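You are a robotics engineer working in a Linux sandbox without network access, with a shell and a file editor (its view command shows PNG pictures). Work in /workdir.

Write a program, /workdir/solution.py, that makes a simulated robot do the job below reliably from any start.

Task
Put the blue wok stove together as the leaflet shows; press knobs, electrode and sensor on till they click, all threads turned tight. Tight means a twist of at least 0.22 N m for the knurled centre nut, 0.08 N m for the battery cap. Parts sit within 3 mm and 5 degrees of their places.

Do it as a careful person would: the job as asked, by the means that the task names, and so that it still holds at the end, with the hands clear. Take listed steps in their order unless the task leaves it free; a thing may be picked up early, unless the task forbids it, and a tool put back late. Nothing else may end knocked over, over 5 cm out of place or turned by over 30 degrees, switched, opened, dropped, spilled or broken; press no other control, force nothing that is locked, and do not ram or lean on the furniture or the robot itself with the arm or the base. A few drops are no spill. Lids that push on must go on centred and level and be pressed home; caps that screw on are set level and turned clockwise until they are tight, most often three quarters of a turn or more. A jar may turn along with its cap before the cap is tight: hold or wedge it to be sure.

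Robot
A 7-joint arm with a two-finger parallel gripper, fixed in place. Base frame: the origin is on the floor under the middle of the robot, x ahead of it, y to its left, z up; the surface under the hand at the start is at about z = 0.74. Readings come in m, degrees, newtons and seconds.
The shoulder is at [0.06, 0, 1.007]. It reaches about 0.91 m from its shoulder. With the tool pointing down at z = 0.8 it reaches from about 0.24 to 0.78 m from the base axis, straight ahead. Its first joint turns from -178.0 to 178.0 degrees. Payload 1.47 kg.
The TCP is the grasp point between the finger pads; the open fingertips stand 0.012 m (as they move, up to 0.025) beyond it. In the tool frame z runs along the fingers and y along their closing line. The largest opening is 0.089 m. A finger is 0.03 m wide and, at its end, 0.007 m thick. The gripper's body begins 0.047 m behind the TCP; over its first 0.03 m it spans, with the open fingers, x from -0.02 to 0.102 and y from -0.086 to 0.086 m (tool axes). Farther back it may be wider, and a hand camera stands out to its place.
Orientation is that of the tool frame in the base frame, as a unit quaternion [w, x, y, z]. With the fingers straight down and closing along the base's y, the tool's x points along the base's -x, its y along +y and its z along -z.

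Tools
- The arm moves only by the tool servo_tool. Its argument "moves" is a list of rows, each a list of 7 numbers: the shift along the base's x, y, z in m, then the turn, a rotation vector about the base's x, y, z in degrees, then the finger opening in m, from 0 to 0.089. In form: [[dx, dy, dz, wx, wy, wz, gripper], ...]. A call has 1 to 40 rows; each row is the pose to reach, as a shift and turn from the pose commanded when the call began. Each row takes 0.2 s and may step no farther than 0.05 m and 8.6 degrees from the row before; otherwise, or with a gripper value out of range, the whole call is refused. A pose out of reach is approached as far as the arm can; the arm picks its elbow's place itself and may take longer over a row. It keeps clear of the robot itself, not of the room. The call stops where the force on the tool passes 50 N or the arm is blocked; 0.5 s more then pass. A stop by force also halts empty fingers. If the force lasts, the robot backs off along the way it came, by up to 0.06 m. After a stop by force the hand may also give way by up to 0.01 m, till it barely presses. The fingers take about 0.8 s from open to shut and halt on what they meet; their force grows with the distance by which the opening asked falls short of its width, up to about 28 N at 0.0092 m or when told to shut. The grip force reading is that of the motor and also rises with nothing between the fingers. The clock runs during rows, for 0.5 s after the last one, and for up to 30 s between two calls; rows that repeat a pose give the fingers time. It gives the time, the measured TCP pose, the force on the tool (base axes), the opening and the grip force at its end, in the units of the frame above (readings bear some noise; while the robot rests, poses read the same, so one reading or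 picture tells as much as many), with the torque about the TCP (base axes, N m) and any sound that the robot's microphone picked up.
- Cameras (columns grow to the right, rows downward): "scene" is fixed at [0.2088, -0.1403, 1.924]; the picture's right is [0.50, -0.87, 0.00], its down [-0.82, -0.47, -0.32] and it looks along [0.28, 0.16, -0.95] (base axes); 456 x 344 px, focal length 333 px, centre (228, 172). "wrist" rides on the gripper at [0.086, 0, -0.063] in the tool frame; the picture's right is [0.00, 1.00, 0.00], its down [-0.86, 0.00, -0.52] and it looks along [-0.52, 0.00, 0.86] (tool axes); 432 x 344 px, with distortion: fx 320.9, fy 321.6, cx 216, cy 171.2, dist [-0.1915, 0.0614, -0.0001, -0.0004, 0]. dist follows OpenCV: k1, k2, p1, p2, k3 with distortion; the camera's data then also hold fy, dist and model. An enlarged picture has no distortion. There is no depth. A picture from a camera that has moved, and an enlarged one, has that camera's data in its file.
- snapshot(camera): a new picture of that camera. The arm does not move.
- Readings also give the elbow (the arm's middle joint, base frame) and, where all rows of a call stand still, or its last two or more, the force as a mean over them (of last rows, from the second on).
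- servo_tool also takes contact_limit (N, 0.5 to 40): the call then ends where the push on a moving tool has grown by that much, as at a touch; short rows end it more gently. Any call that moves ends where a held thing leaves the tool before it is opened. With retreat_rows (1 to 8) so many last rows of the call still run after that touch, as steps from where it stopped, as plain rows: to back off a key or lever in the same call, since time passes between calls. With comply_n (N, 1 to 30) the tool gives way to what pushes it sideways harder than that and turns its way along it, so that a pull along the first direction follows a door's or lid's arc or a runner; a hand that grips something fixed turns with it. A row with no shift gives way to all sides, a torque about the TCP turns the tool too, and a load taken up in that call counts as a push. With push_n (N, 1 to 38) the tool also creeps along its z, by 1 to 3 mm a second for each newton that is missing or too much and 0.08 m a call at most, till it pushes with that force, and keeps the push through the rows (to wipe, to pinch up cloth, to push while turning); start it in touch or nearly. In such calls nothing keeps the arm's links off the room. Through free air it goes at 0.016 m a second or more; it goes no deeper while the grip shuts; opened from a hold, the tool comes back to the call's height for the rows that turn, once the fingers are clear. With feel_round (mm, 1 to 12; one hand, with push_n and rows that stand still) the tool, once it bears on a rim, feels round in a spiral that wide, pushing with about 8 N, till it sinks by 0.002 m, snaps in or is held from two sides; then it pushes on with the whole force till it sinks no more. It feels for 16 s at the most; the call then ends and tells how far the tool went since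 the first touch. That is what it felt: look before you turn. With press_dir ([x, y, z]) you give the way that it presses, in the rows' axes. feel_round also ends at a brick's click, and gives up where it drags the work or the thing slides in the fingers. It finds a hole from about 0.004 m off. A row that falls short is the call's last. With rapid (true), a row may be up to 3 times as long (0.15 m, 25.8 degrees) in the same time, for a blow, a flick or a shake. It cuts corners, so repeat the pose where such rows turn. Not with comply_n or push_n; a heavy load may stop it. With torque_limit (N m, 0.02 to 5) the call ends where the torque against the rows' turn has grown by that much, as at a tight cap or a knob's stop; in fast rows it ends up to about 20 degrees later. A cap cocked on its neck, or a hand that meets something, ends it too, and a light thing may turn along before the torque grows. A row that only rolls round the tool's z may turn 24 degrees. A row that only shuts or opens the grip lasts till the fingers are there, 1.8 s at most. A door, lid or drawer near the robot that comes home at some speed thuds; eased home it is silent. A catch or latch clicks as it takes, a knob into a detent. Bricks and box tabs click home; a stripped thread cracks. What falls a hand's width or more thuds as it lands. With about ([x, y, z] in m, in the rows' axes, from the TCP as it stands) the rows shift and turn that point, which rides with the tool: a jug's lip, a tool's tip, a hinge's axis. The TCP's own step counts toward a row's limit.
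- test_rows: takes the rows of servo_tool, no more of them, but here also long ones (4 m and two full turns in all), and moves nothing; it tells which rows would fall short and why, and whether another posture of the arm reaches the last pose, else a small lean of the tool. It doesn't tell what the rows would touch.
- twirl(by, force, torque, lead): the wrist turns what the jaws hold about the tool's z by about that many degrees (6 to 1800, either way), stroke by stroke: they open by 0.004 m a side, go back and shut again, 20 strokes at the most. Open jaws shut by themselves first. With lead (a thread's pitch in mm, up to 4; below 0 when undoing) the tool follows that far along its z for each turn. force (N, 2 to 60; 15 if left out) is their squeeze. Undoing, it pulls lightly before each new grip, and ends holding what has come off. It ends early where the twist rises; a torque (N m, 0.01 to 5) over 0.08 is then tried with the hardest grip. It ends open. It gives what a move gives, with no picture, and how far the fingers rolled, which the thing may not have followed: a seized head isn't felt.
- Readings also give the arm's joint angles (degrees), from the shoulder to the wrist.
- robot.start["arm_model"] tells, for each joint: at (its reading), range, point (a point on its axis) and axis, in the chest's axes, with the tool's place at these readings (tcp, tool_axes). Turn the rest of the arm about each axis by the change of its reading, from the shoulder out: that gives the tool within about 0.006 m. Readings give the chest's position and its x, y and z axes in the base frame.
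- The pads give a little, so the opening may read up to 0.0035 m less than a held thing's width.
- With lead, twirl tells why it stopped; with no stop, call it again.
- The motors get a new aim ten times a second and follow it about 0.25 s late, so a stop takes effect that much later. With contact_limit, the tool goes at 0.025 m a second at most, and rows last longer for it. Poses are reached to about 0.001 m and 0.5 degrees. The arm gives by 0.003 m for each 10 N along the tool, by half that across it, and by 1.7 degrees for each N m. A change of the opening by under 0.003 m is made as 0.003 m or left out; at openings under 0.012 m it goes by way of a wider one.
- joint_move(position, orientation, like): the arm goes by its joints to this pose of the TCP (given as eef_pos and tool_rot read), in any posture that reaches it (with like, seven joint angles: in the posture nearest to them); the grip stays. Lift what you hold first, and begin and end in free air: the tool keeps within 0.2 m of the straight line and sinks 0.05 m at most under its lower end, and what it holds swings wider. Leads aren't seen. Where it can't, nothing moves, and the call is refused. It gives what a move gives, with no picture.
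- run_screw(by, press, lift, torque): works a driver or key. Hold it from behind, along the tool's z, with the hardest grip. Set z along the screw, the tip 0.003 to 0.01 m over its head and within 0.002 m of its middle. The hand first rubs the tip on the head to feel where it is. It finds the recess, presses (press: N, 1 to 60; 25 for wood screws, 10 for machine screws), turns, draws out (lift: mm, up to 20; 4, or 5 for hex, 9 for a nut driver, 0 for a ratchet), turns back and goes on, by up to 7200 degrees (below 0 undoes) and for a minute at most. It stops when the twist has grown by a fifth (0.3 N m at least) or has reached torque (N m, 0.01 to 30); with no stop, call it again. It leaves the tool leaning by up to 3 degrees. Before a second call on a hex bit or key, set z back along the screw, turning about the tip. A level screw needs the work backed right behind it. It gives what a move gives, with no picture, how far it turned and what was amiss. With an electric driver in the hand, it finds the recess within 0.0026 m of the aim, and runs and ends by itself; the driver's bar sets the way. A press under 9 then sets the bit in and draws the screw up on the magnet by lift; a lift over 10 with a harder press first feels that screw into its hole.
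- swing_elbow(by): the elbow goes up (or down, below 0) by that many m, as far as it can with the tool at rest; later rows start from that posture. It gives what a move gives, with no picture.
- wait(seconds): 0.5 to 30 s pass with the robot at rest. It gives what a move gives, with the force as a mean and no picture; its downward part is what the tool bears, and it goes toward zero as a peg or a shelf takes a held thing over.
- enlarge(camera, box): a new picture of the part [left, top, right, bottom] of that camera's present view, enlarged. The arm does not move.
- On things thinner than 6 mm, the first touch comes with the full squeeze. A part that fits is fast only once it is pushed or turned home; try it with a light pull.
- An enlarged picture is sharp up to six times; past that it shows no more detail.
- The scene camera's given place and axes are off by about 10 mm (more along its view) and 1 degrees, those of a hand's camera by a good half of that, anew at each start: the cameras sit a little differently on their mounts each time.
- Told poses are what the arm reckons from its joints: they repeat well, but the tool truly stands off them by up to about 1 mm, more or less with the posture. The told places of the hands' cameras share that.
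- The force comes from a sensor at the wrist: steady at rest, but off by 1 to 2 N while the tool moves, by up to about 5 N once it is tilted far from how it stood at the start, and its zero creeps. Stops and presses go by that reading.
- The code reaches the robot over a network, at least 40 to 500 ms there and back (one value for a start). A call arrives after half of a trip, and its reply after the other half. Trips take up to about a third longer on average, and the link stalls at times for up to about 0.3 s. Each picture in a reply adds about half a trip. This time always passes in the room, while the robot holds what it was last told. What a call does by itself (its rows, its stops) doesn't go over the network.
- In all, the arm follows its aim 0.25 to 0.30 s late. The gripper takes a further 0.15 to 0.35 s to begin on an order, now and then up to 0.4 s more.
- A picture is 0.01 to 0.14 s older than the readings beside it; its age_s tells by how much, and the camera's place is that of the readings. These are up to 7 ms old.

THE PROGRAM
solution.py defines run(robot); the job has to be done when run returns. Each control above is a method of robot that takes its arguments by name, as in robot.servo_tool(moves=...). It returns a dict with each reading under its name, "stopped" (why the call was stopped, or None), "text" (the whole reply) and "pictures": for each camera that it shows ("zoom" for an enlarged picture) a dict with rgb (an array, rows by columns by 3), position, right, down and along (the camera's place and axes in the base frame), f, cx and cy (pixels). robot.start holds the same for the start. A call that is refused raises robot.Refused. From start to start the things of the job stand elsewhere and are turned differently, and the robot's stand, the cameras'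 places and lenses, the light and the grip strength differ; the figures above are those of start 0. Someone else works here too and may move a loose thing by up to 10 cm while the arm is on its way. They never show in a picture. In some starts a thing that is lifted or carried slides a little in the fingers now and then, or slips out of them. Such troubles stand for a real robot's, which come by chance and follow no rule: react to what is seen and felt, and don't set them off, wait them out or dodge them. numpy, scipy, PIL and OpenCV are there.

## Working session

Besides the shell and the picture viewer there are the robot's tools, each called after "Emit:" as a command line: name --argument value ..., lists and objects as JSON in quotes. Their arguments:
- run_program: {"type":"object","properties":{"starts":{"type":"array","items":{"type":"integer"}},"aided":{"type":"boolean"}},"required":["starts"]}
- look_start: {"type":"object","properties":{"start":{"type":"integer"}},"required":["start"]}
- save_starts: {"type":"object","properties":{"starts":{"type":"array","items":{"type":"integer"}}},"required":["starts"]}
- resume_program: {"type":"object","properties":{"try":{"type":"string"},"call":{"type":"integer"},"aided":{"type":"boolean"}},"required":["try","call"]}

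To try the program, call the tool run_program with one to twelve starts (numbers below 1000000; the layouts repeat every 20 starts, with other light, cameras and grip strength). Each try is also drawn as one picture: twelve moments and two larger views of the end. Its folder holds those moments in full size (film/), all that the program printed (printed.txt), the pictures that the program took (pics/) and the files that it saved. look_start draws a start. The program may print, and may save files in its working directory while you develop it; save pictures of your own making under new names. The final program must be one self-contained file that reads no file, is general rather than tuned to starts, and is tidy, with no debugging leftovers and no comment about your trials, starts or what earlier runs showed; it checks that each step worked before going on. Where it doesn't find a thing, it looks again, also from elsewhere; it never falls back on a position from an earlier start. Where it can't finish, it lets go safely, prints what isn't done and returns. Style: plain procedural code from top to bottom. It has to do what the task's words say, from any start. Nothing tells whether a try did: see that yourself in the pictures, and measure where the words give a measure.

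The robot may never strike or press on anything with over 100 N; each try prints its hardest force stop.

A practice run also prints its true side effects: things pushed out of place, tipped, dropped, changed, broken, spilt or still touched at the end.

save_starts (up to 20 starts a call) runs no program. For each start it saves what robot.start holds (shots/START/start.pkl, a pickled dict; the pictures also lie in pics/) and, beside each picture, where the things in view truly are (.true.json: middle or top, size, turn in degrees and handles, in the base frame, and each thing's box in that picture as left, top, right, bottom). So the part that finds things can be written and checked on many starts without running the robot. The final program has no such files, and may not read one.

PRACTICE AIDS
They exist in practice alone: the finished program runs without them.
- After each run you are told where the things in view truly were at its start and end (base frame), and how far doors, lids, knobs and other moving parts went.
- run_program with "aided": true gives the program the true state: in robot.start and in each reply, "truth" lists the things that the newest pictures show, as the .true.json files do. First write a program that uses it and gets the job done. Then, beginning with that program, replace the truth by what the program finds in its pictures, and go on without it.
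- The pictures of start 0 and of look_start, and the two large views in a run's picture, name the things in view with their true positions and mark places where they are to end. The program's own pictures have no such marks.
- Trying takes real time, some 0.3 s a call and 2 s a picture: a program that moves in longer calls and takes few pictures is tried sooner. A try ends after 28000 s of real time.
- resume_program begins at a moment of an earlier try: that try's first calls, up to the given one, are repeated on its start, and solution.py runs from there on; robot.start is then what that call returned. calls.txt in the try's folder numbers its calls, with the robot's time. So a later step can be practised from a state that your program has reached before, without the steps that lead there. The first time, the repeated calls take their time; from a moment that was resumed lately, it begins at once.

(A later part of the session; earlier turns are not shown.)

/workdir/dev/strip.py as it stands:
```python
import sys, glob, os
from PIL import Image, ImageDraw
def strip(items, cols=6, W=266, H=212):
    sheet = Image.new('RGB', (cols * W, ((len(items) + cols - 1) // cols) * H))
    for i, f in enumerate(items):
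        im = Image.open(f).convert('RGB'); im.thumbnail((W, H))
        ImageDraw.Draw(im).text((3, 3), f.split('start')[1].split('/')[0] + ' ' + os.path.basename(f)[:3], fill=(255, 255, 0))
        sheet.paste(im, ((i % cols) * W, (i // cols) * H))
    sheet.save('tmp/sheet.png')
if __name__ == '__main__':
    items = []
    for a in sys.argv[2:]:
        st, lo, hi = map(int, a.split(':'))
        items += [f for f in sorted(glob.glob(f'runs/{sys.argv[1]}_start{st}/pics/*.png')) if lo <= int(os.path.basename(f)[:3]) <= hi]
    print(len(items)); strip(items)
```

```bash
cd /workdir && python3 dev/strip.py 061 211:55:100; ls runs/061_start211/pics | grep png | sed -n 35,70p | tr '\n' ' '
```

```text
14
049_zoom.png 052_zoom.png 059_zoom.png 065_zoom.png 066_zoom.png 075_zoom.png 076_zoom.png 079_zoom.png 086_zoom.png 092_zoom.png 093_zoom.png 094_zoom.png 095_zoom.png 096_zoom.png 098_zoom.png 099_zoom.png 102_zoom.png 107_zoom.png 108_zoom.png 109_zoom.png 110_zoom.png 113_zoom.png 114_zoom.png 115_zoom.png 116_zoom.png 119_zoom.png 120_zoom.png 121_zoom.png 122_zoom.png 124_zoom.png 125_zoom.png 126_zoom.png 127_zoom.png 130_zoom.png 131_zoom.png 132_zoom.png 
```

View /workdir/tmp/sheet.png

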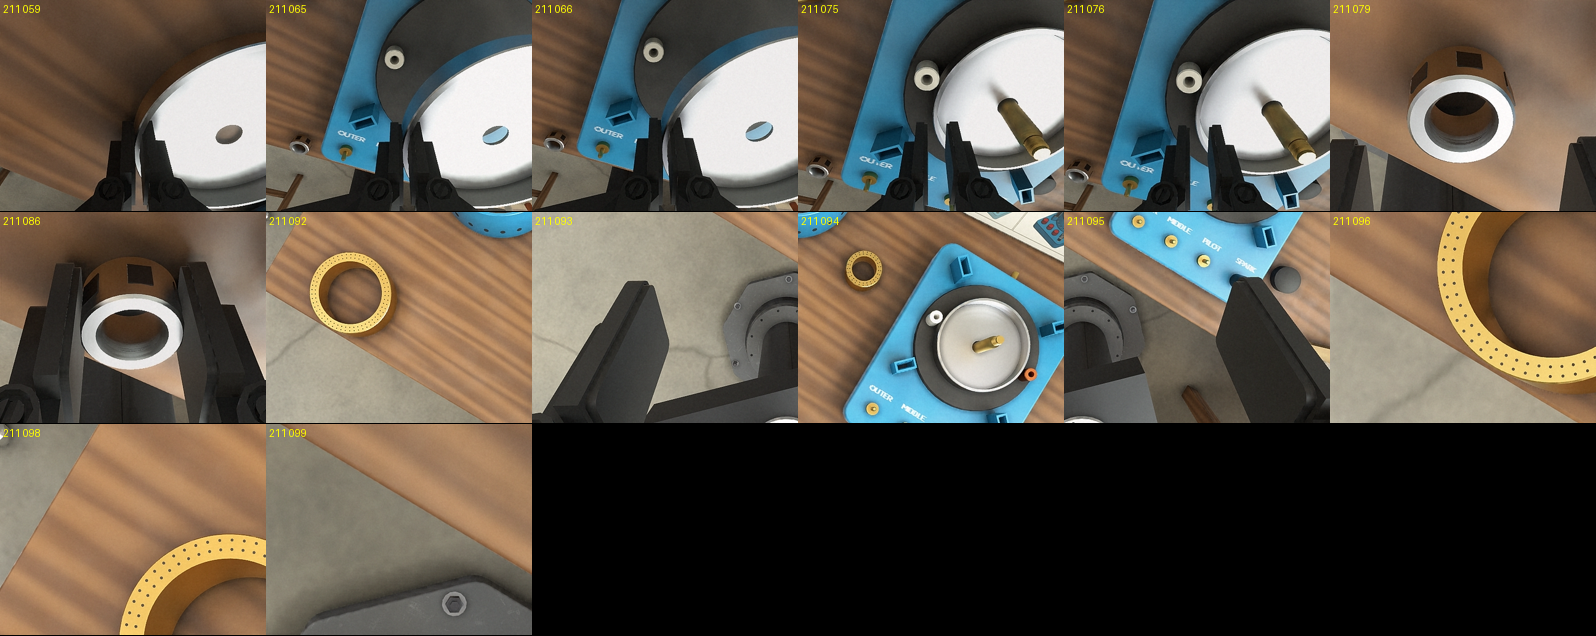

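```bash
cd /workdir && python3 - <<'E'
import re
code={'servo_tool':'s','enlarge':'e','joint_move':'J','snapshot':'n','twirl':'T','test_rows':'t','wait':'w','swing_elbow':'E'}
for st in range(210,222):
    L=[l.split() for l in open(f'runs/061_start{st}/calls.txt')]
    s=''.join(code.get(l[3],'?') for l in L)
    hits=[m.start()+1 for m in re.finditer('[Js]eeee',s) if m.start()>45]
    print(st,len(s),'searches at',hits[:20],'twirls',s.count('T'),'J',[i+1 for i,c in enumerate(s) if c=='J' and i>45][:20])
E
```

```text
210 587 searches at [583] twirls 22 J []
211 412 searches at [76, 88, 93, 98, 103, 108, 113, 118, 123, 134, 145, 156, 165, 173, 178, 185, 190, 195, 200, 205] twirls 0 J [76, 123, 134, 145, 156, 165, 173, 178, 220, 229, 237, 242, 247, 263, 272, 280, 285, 298, 307, 315]
212 628 searches at [242, 542, 624] twirls 22 J [242, 542]
213 598 searches at [111, 594] twirls 22 J [111]
214 610 searches at [395, 606] twirls 22 J [395]
215 705 searches at [67, 701] twirls 22 J [67]
216 627 searches at [623] twirls 21 J []
217 611 searches at [607] twirls 22 J []
218 625 searches at [621] twirls 21 J []
219 622 searches at [618] twirls 22 J []
220 590 searches at [586] twirls 22 J []
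221 593 searches at [68, 589] twirls 22 J [68]
```

```bash
cd /workdir && python3 - <<'E'
code={'servo_tool':'s','enlarge':'e','joint_move':'J','snapshot':'n','twirl':'T','test_rows':'t','wait':'w','swing_elbow':'E'}
def S(st):
    L=[l.split() for l in open(f'runs/061_start{st}/calls.txt')]
    return ''.join(code.get(l[3],'?') for l in L)
for st,a,b in [(212,225,265),(212,525,565),(213,95,135),(214,378,420),(215,44,200),(221,44,100),(210,44,200)]:
    s=S(st); print(st,a,s[a-1:b])
E
python3 - <<'E'
import glob,os
for st in (212,213,214,215,221):
    f=sorted(glob.glob(f'/workdir/runs/061_start{st}/pics/*.png')); print(st,len(f))
E
```

```text
212 225 ssssseesesssssessJeeeeeeeesesssssessssees
212 525 sssTssssTssseesesJeeeeeeesesssssesssseess
213 95 ssseesssssseesesJeeeeeesesssssesssseessss
214 378 ssssseesesessssssJeeeesesesssssssssesssssss
215 44 essssesssseesssssseesesJeeeeeeesesssssesssseesssssseesesssssesssseesssssseesesssssesssseesssssssssTssssTssTssssTssssTssssTssssTssssTssssTssssTssssTssssTssssT
221 44 esssssesssseesssssseesesJeeeeesesssssesssseesssssseesesss
210 44 esssssesssseesssssseesesssssesssseesssseesesssssesssseesssssseesesssssesssseesssssssssTssssTssssTssssTssssTssssTssssTssssTssTssssTssssTssssTssssTssssTssTssse
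212 157
213 146
214 145
215 171
221 145
```

```bash
cd /workdir && python3 dev/strip.py 061 215:72:175
```

```text
26
```

View /workdir/tmp/sheet.png

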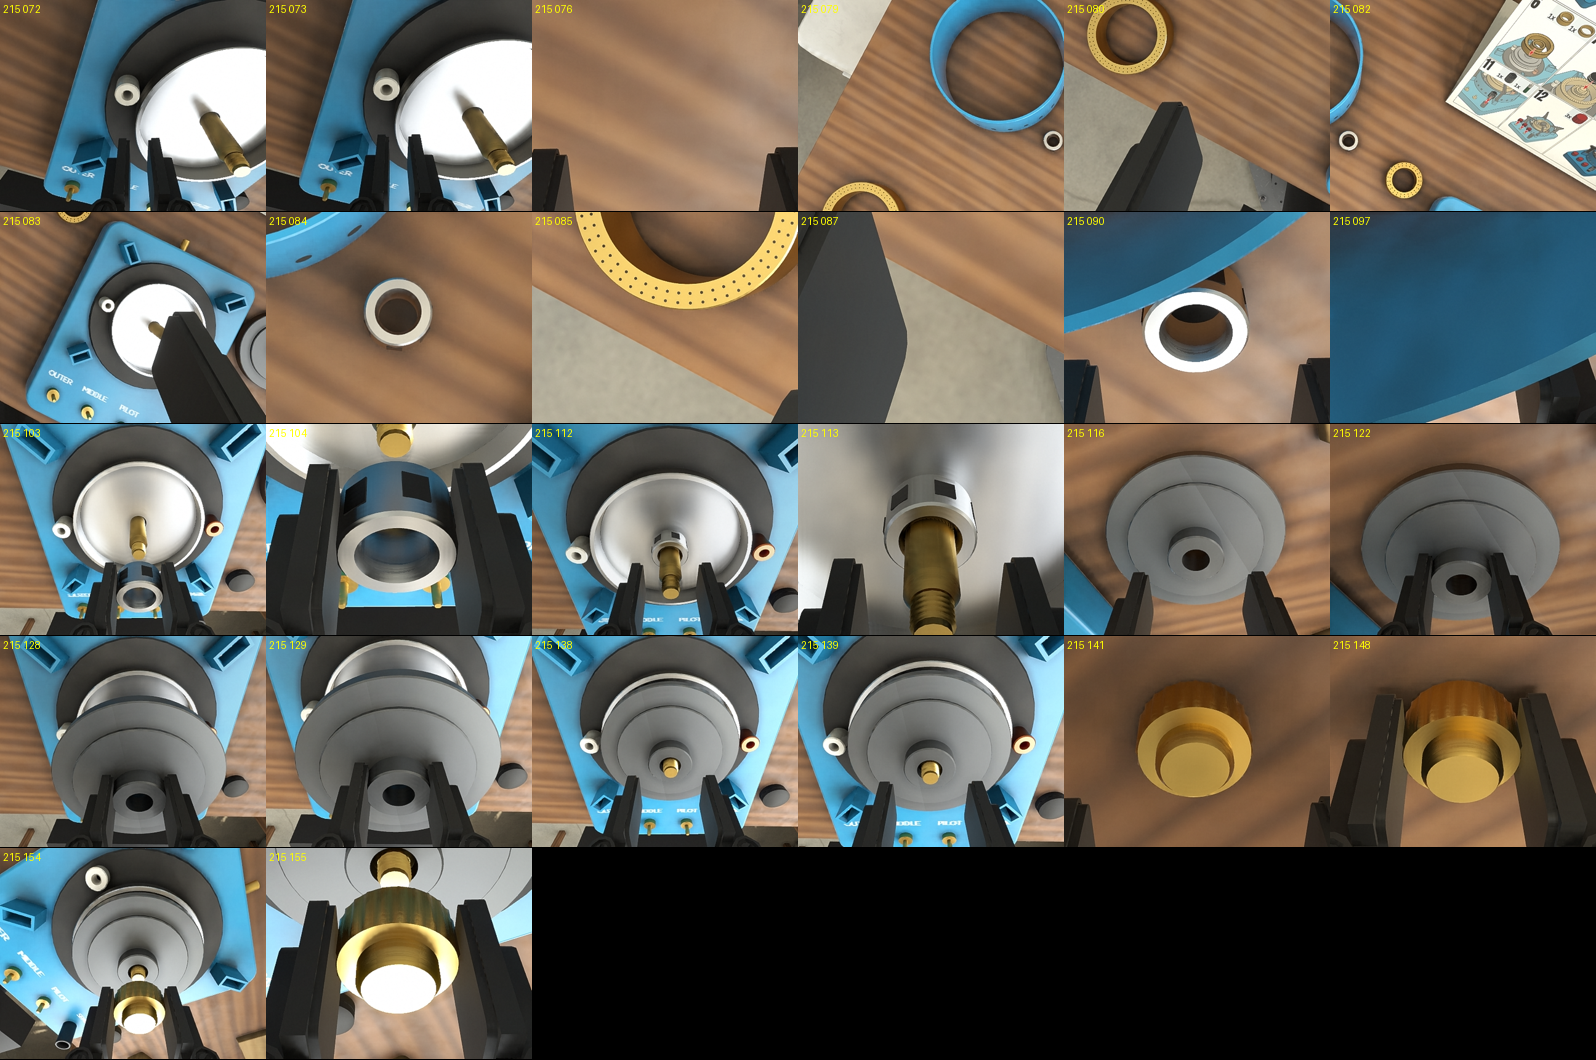

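```bash
cd /workdir && python3 - <<'E'
code={'servo_tool':'s','enlarge':'e','joint_move':'J','snapshot':'n','twirl':'T','test_rows':'t','wait':'w','swing_elbow':'E'}
def S(st):
    L=[l.split() for l in open(f'runs/061_start{st}/calls.txt')]
    return ''.join(code.get(l[3],'?') for l in L)
for st in (215,210):
    s=S(st); i=s.rfind('T',0,330); print(st,i,s[i:])
E
python3 dev/strip.py 061 215:330:620
```

```text
215 209 TssseesesssssesssseesssssseesesssssesssseessssseesesssssesssseesssssseesesssssesssseesssssssesssssesssseessssssssesssssesssseesssssseesssssseesssssseesssssseesssssseesssssseesssssseessssssseesesssssesssseesssssseesssssseesssssseesesesssssssssesssssseesesesssssssssessssssseesesesssssssssesssssssssssssssssseesesesssssssssesssssssssssseesesssssesssseesssssseesesssssesssseesssssssssssTssssTssssTssssTssssTssssTssssTssseesesssesssseessssssssssssesssssesssseessssssssssssesssssesssseessssssssssseeee
210 195 TssseesesssssesssseesssssseesesssssesssseesssssseesesssssesssseesssssseesesssssesssseessssssssesssssesssseessssssssesssssesssseesssssseesesesssssssssessssssseesesesssssssssessssssseesesesssssssssessssssseesesesssssssssessssssseesesssssesssseesssssseesesssssesssseesssssssssssTssssTssssTssssTssssTssssTssssTssseesesssssesssseessssssssssssesssssesssseessssssssssssesssssesssseessssssssssssseeee
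62
```

View /workdir/tmp/sheet.png

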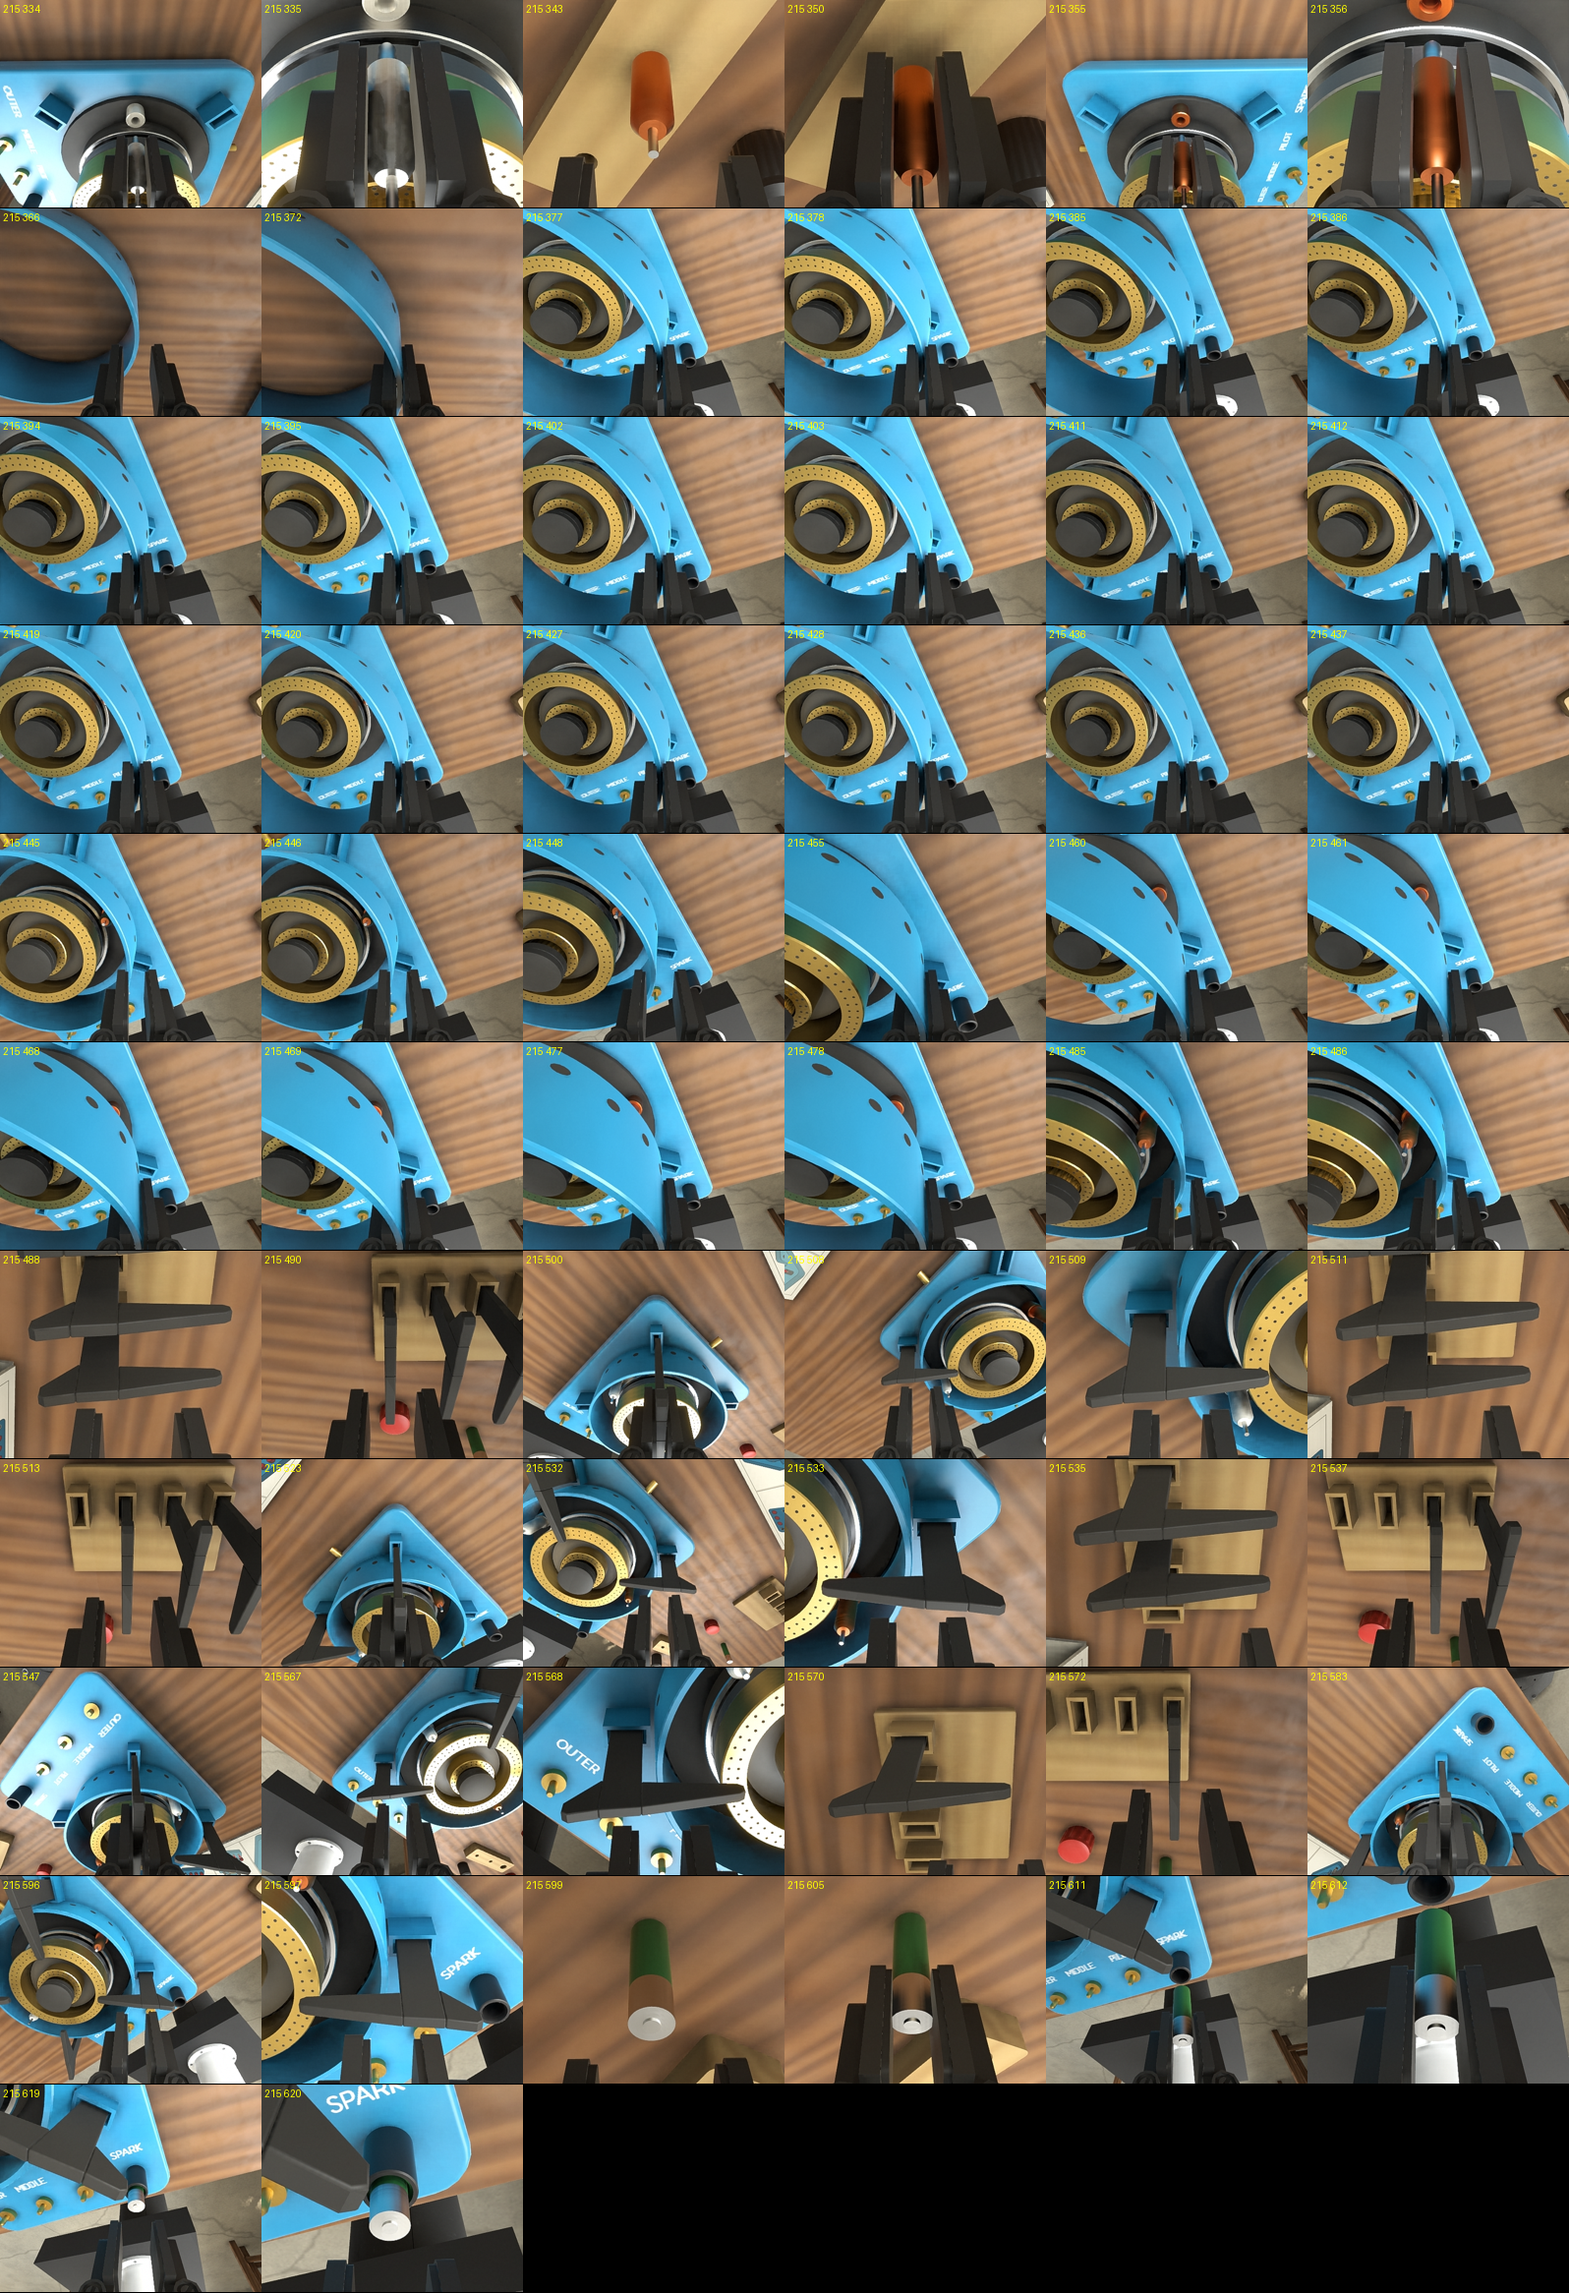

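```bash
cd /workdir && python3 - <<'E'
import glob,sys
sys.path.insert(0,'dev')
from strip import strip
items=[]
for st,call in [(212,242),(212,542),(213,111),(214,395),(221,68)]:
    L=[l.split() for l in open(f'runs/061_start{st}/calls.txt')]
    pics=[f for f in sorted(glob.glob(f'runs/061_start{st}/pics/*.png')) if 'zoom' in f]
    k=sum(1 for l in L[:call] if l[3]=='enlarge')
    items+=pics[k-3:k]+pics[k+4:k+7]
strip(items)
E
```

```text
(no output)
```

View /workdir/tmp/sheet.png

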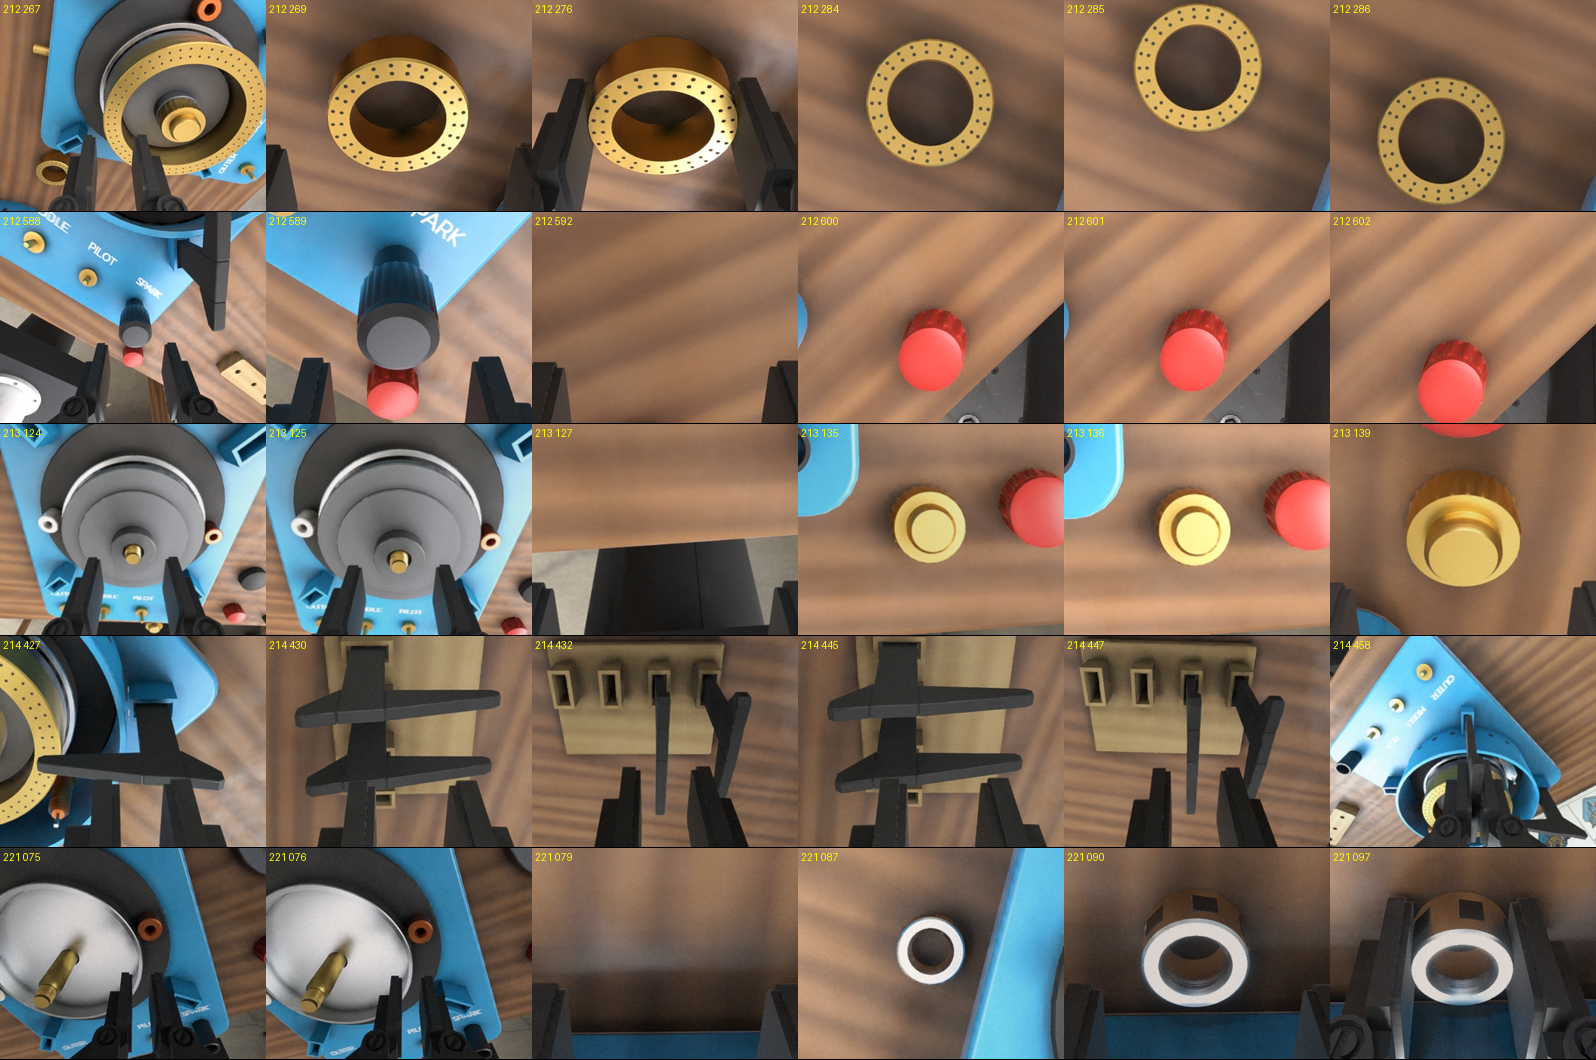

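```bash
cd /workdir && md5sum solution.py tmp/solution_run061.py && cat > solution.py <<'E'
def run(robot):
    print(robot.start["text"])
    print(robot.wait(seconds=3)["text"])
E
```

```text
1e74c3e466955047889cd9ae8cb742f9  solution.py
1e74c3e466955047889cd9ae8cb742f9  tmp/solution_run061.py
```

Emit:
resume_program --try "061_start211" --call 74

```text
start 211: the program ran to its end; ended at 128 s after 1 calls; force stops 0; side effects: ws collar on the floor; picture: runs/062_start211/film.png
truly, at the start (base frame, m): wok stove body middle [0.434, -0.321, 0.792], turned -135.0 degrees; drip pan middle [0.527, -0.114, 0.749], turned -140.0 degrees; air collar middle [0.413, -0.082, 0.749], turned 131.0 degrees; burner body middle [0.399, -0.714, 0.754], turned -40.0 degrees; large flame ring middle [0.654, 0.115, 0.753], turned 38.0 degrees; small flame ring middle [0.613, -0.214, 0.75], turned -140.0 degrees; burner cap middle [0.256, -0.381, 0.748], turned -104.0 degrees; wind shield middle [0.787, -0.15, 0.77], turned -132.0 degrees; igniter battery middle [0.077, -0.668, 0.765], turned -65.0 degrees; pan support middle [0.257, -0.612, 0.803], turned -45.0 degrees; pan support middle [0.232, -0.638, 0.803], turned -45.0 degrees; pan support middle [0.206, -0.663, 0.803], turned -45.0 degrees; pan support middle [0.181, -0.689, 0.803], turned -45.0 degrees; knurled centre nut middle [0.126, -0.756, 0.75], turned 39.0 degrees; spark electrode middle [0.126, -0.389, 0.776], turned -117.0 degrees; flame sensor middle [0.103, -0.434, 0.776], turned -117.0 degrees
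truly, at the end (base frame, m): wok stove body middle [0.434, -0.321, 0.792], turned -135.0 degrees; drip pan middle [0.453, -0.339, 0.795], turned -155.0 degrees; burner body middle [0.399, -0.714, 0.754], turned -40.0 degrees; large flame ring middle [0.654, 0.115, 0.753], turned 38.0 degrees; small flame ring middle [0.613, -0.214, 0.75], turned -140.0 degrees; burner cap middle [0.256, -0.381, 0.748], turned -104.0 degrees; wind shield middle [0.787, -0.15, 0.77], turned -132.0 degrees; igniter battery middle [0.077, -0.668, 0.765], turned -65.0 degrees; pan support middle [0.257, -0.612, 0.803], turned -45.0 degrees; pan support middle [0.232, -0.638, 0.803], turned -45.0 degrees; pan support middle [0.206, -0.663, 0.803], turned -45.0 degrees; pan support middle [0.181, -0.689, 0.803], turned -45.0 degrees; knurled centre nut middle [0.126, -0.756, 0.75], turned 39.0 degrees; battery cap middle [0.176, -0.495, 0.757], turned 81.0 degrees; valve knob middle [0.356, -0.554, 0.751], turned -140.0 degrees; valve knob middle [0.281, -0.536, 0.751], turned 107.0 degrees
clock: 123.7
eef_pos: [0.4136, -0.0828, 0.9018]
tool_rot: [0.002, 0.996, -0.089, 0.001]
ft_force: [-0.3, -0.1, -0.1]
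wrist_torque: [0.02, -0.03, 0.01]
width: 0.0
grasp_force: 20.0
joint angles: [-19.1, -15.7, 5.8, 144.5, 1.8, 51.0, -4.4]
elbow: [0.034, 0.0142, 1.303]
joints allow a turn about the tool's z of: [220.0, -180.0]
chest position: [0.0002, 0.0, 1.0068]
chest axes: [[1.0, 0.0, 0.0], [0.0, 1.0, 0.0], [0.0, 0.0, 1.0]]
stopped in row 6: the held thing left the tool; the commanded pose is now the measured one
clock: 127.6
eef_pos: [0.4134, -0.0829, 0.9015]
tool_rot: [0.002, 0.996, -0.089, -0.001]
ft_force: [0.0, 0.0, -0.5]
mean force: [0.01, -0.04, -0.53]
wrist_torque: [0.01, -0.01, 0.01]
width: 0.0
grasp_force: 20.6
joint angles: [-19.1, -15.6, 5.8, 144.4, 1.8, 51.2, -4.4]
elbow: [0.0349, 0.014, 1.3031]
chest position: [0.0002, 0.0, 1.0068]
chest axes: [[1.0, 0.0, 0.0], [0.0, 1.0, 0.0], [0.0, 0.0, 1.0]]
heard: thud, thud, thud
```

```bash
cd /workdir && cp tmp/solution_run061.py solution.py && md5sum solution.py runs/061_start221/solution.py
```

```text
1e74c3e466955047889cd9ae8cb742f9  solution.py
1e74c3e466955047889cd9ae8cb742f9  runs/061_start221/solution.py
```

```bash
cd /workdir && cmp solution.py runs/061_start221/solution.py && echo "identical to the build that was run"; python3 dev/lint.py 100; grep -nE "^(import|from) " solution.py; grep -niE "trial|earlier run|start [0-9]|debug|TODO|truth|\.save\(|imwrite|np\.load|open\(" solution.py; grep -n "print(" solution.py; grep -n "^TIGHT" solution.py; sed -n 1,8p solution.py
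```

```text
identical to the build that was run
undefined set()
state never read set() never set set()
6:from types import SimpleNamespace
8:import cv2
9:import numpy as np
10:from scipy.ndimage import gaussian_filter, median_filter
11:from scipy.optimize import least_squares
12:from scipy.spatial import cKDTree
13:from scipy.spatial.transform import Rotation
2401:        print("The robot refused a call:", refusal)
2406:    print("Not done: " + ", ".join(undone) if undone else "The stove is put together.")
1510:TIGHT = {"nut": 0.32, "battery cap": 0.13}
"""Puts the blue wok stove together as its leaflet shows.

Everything is measured with the wrist camera, by fitting models of the parts to its pictures.
Lengths are in mm and angles in degrees; a pose is a 4 x 4 matrix in the robot's base frame.
"""
from types import SimpleNamespace

import cv2
```

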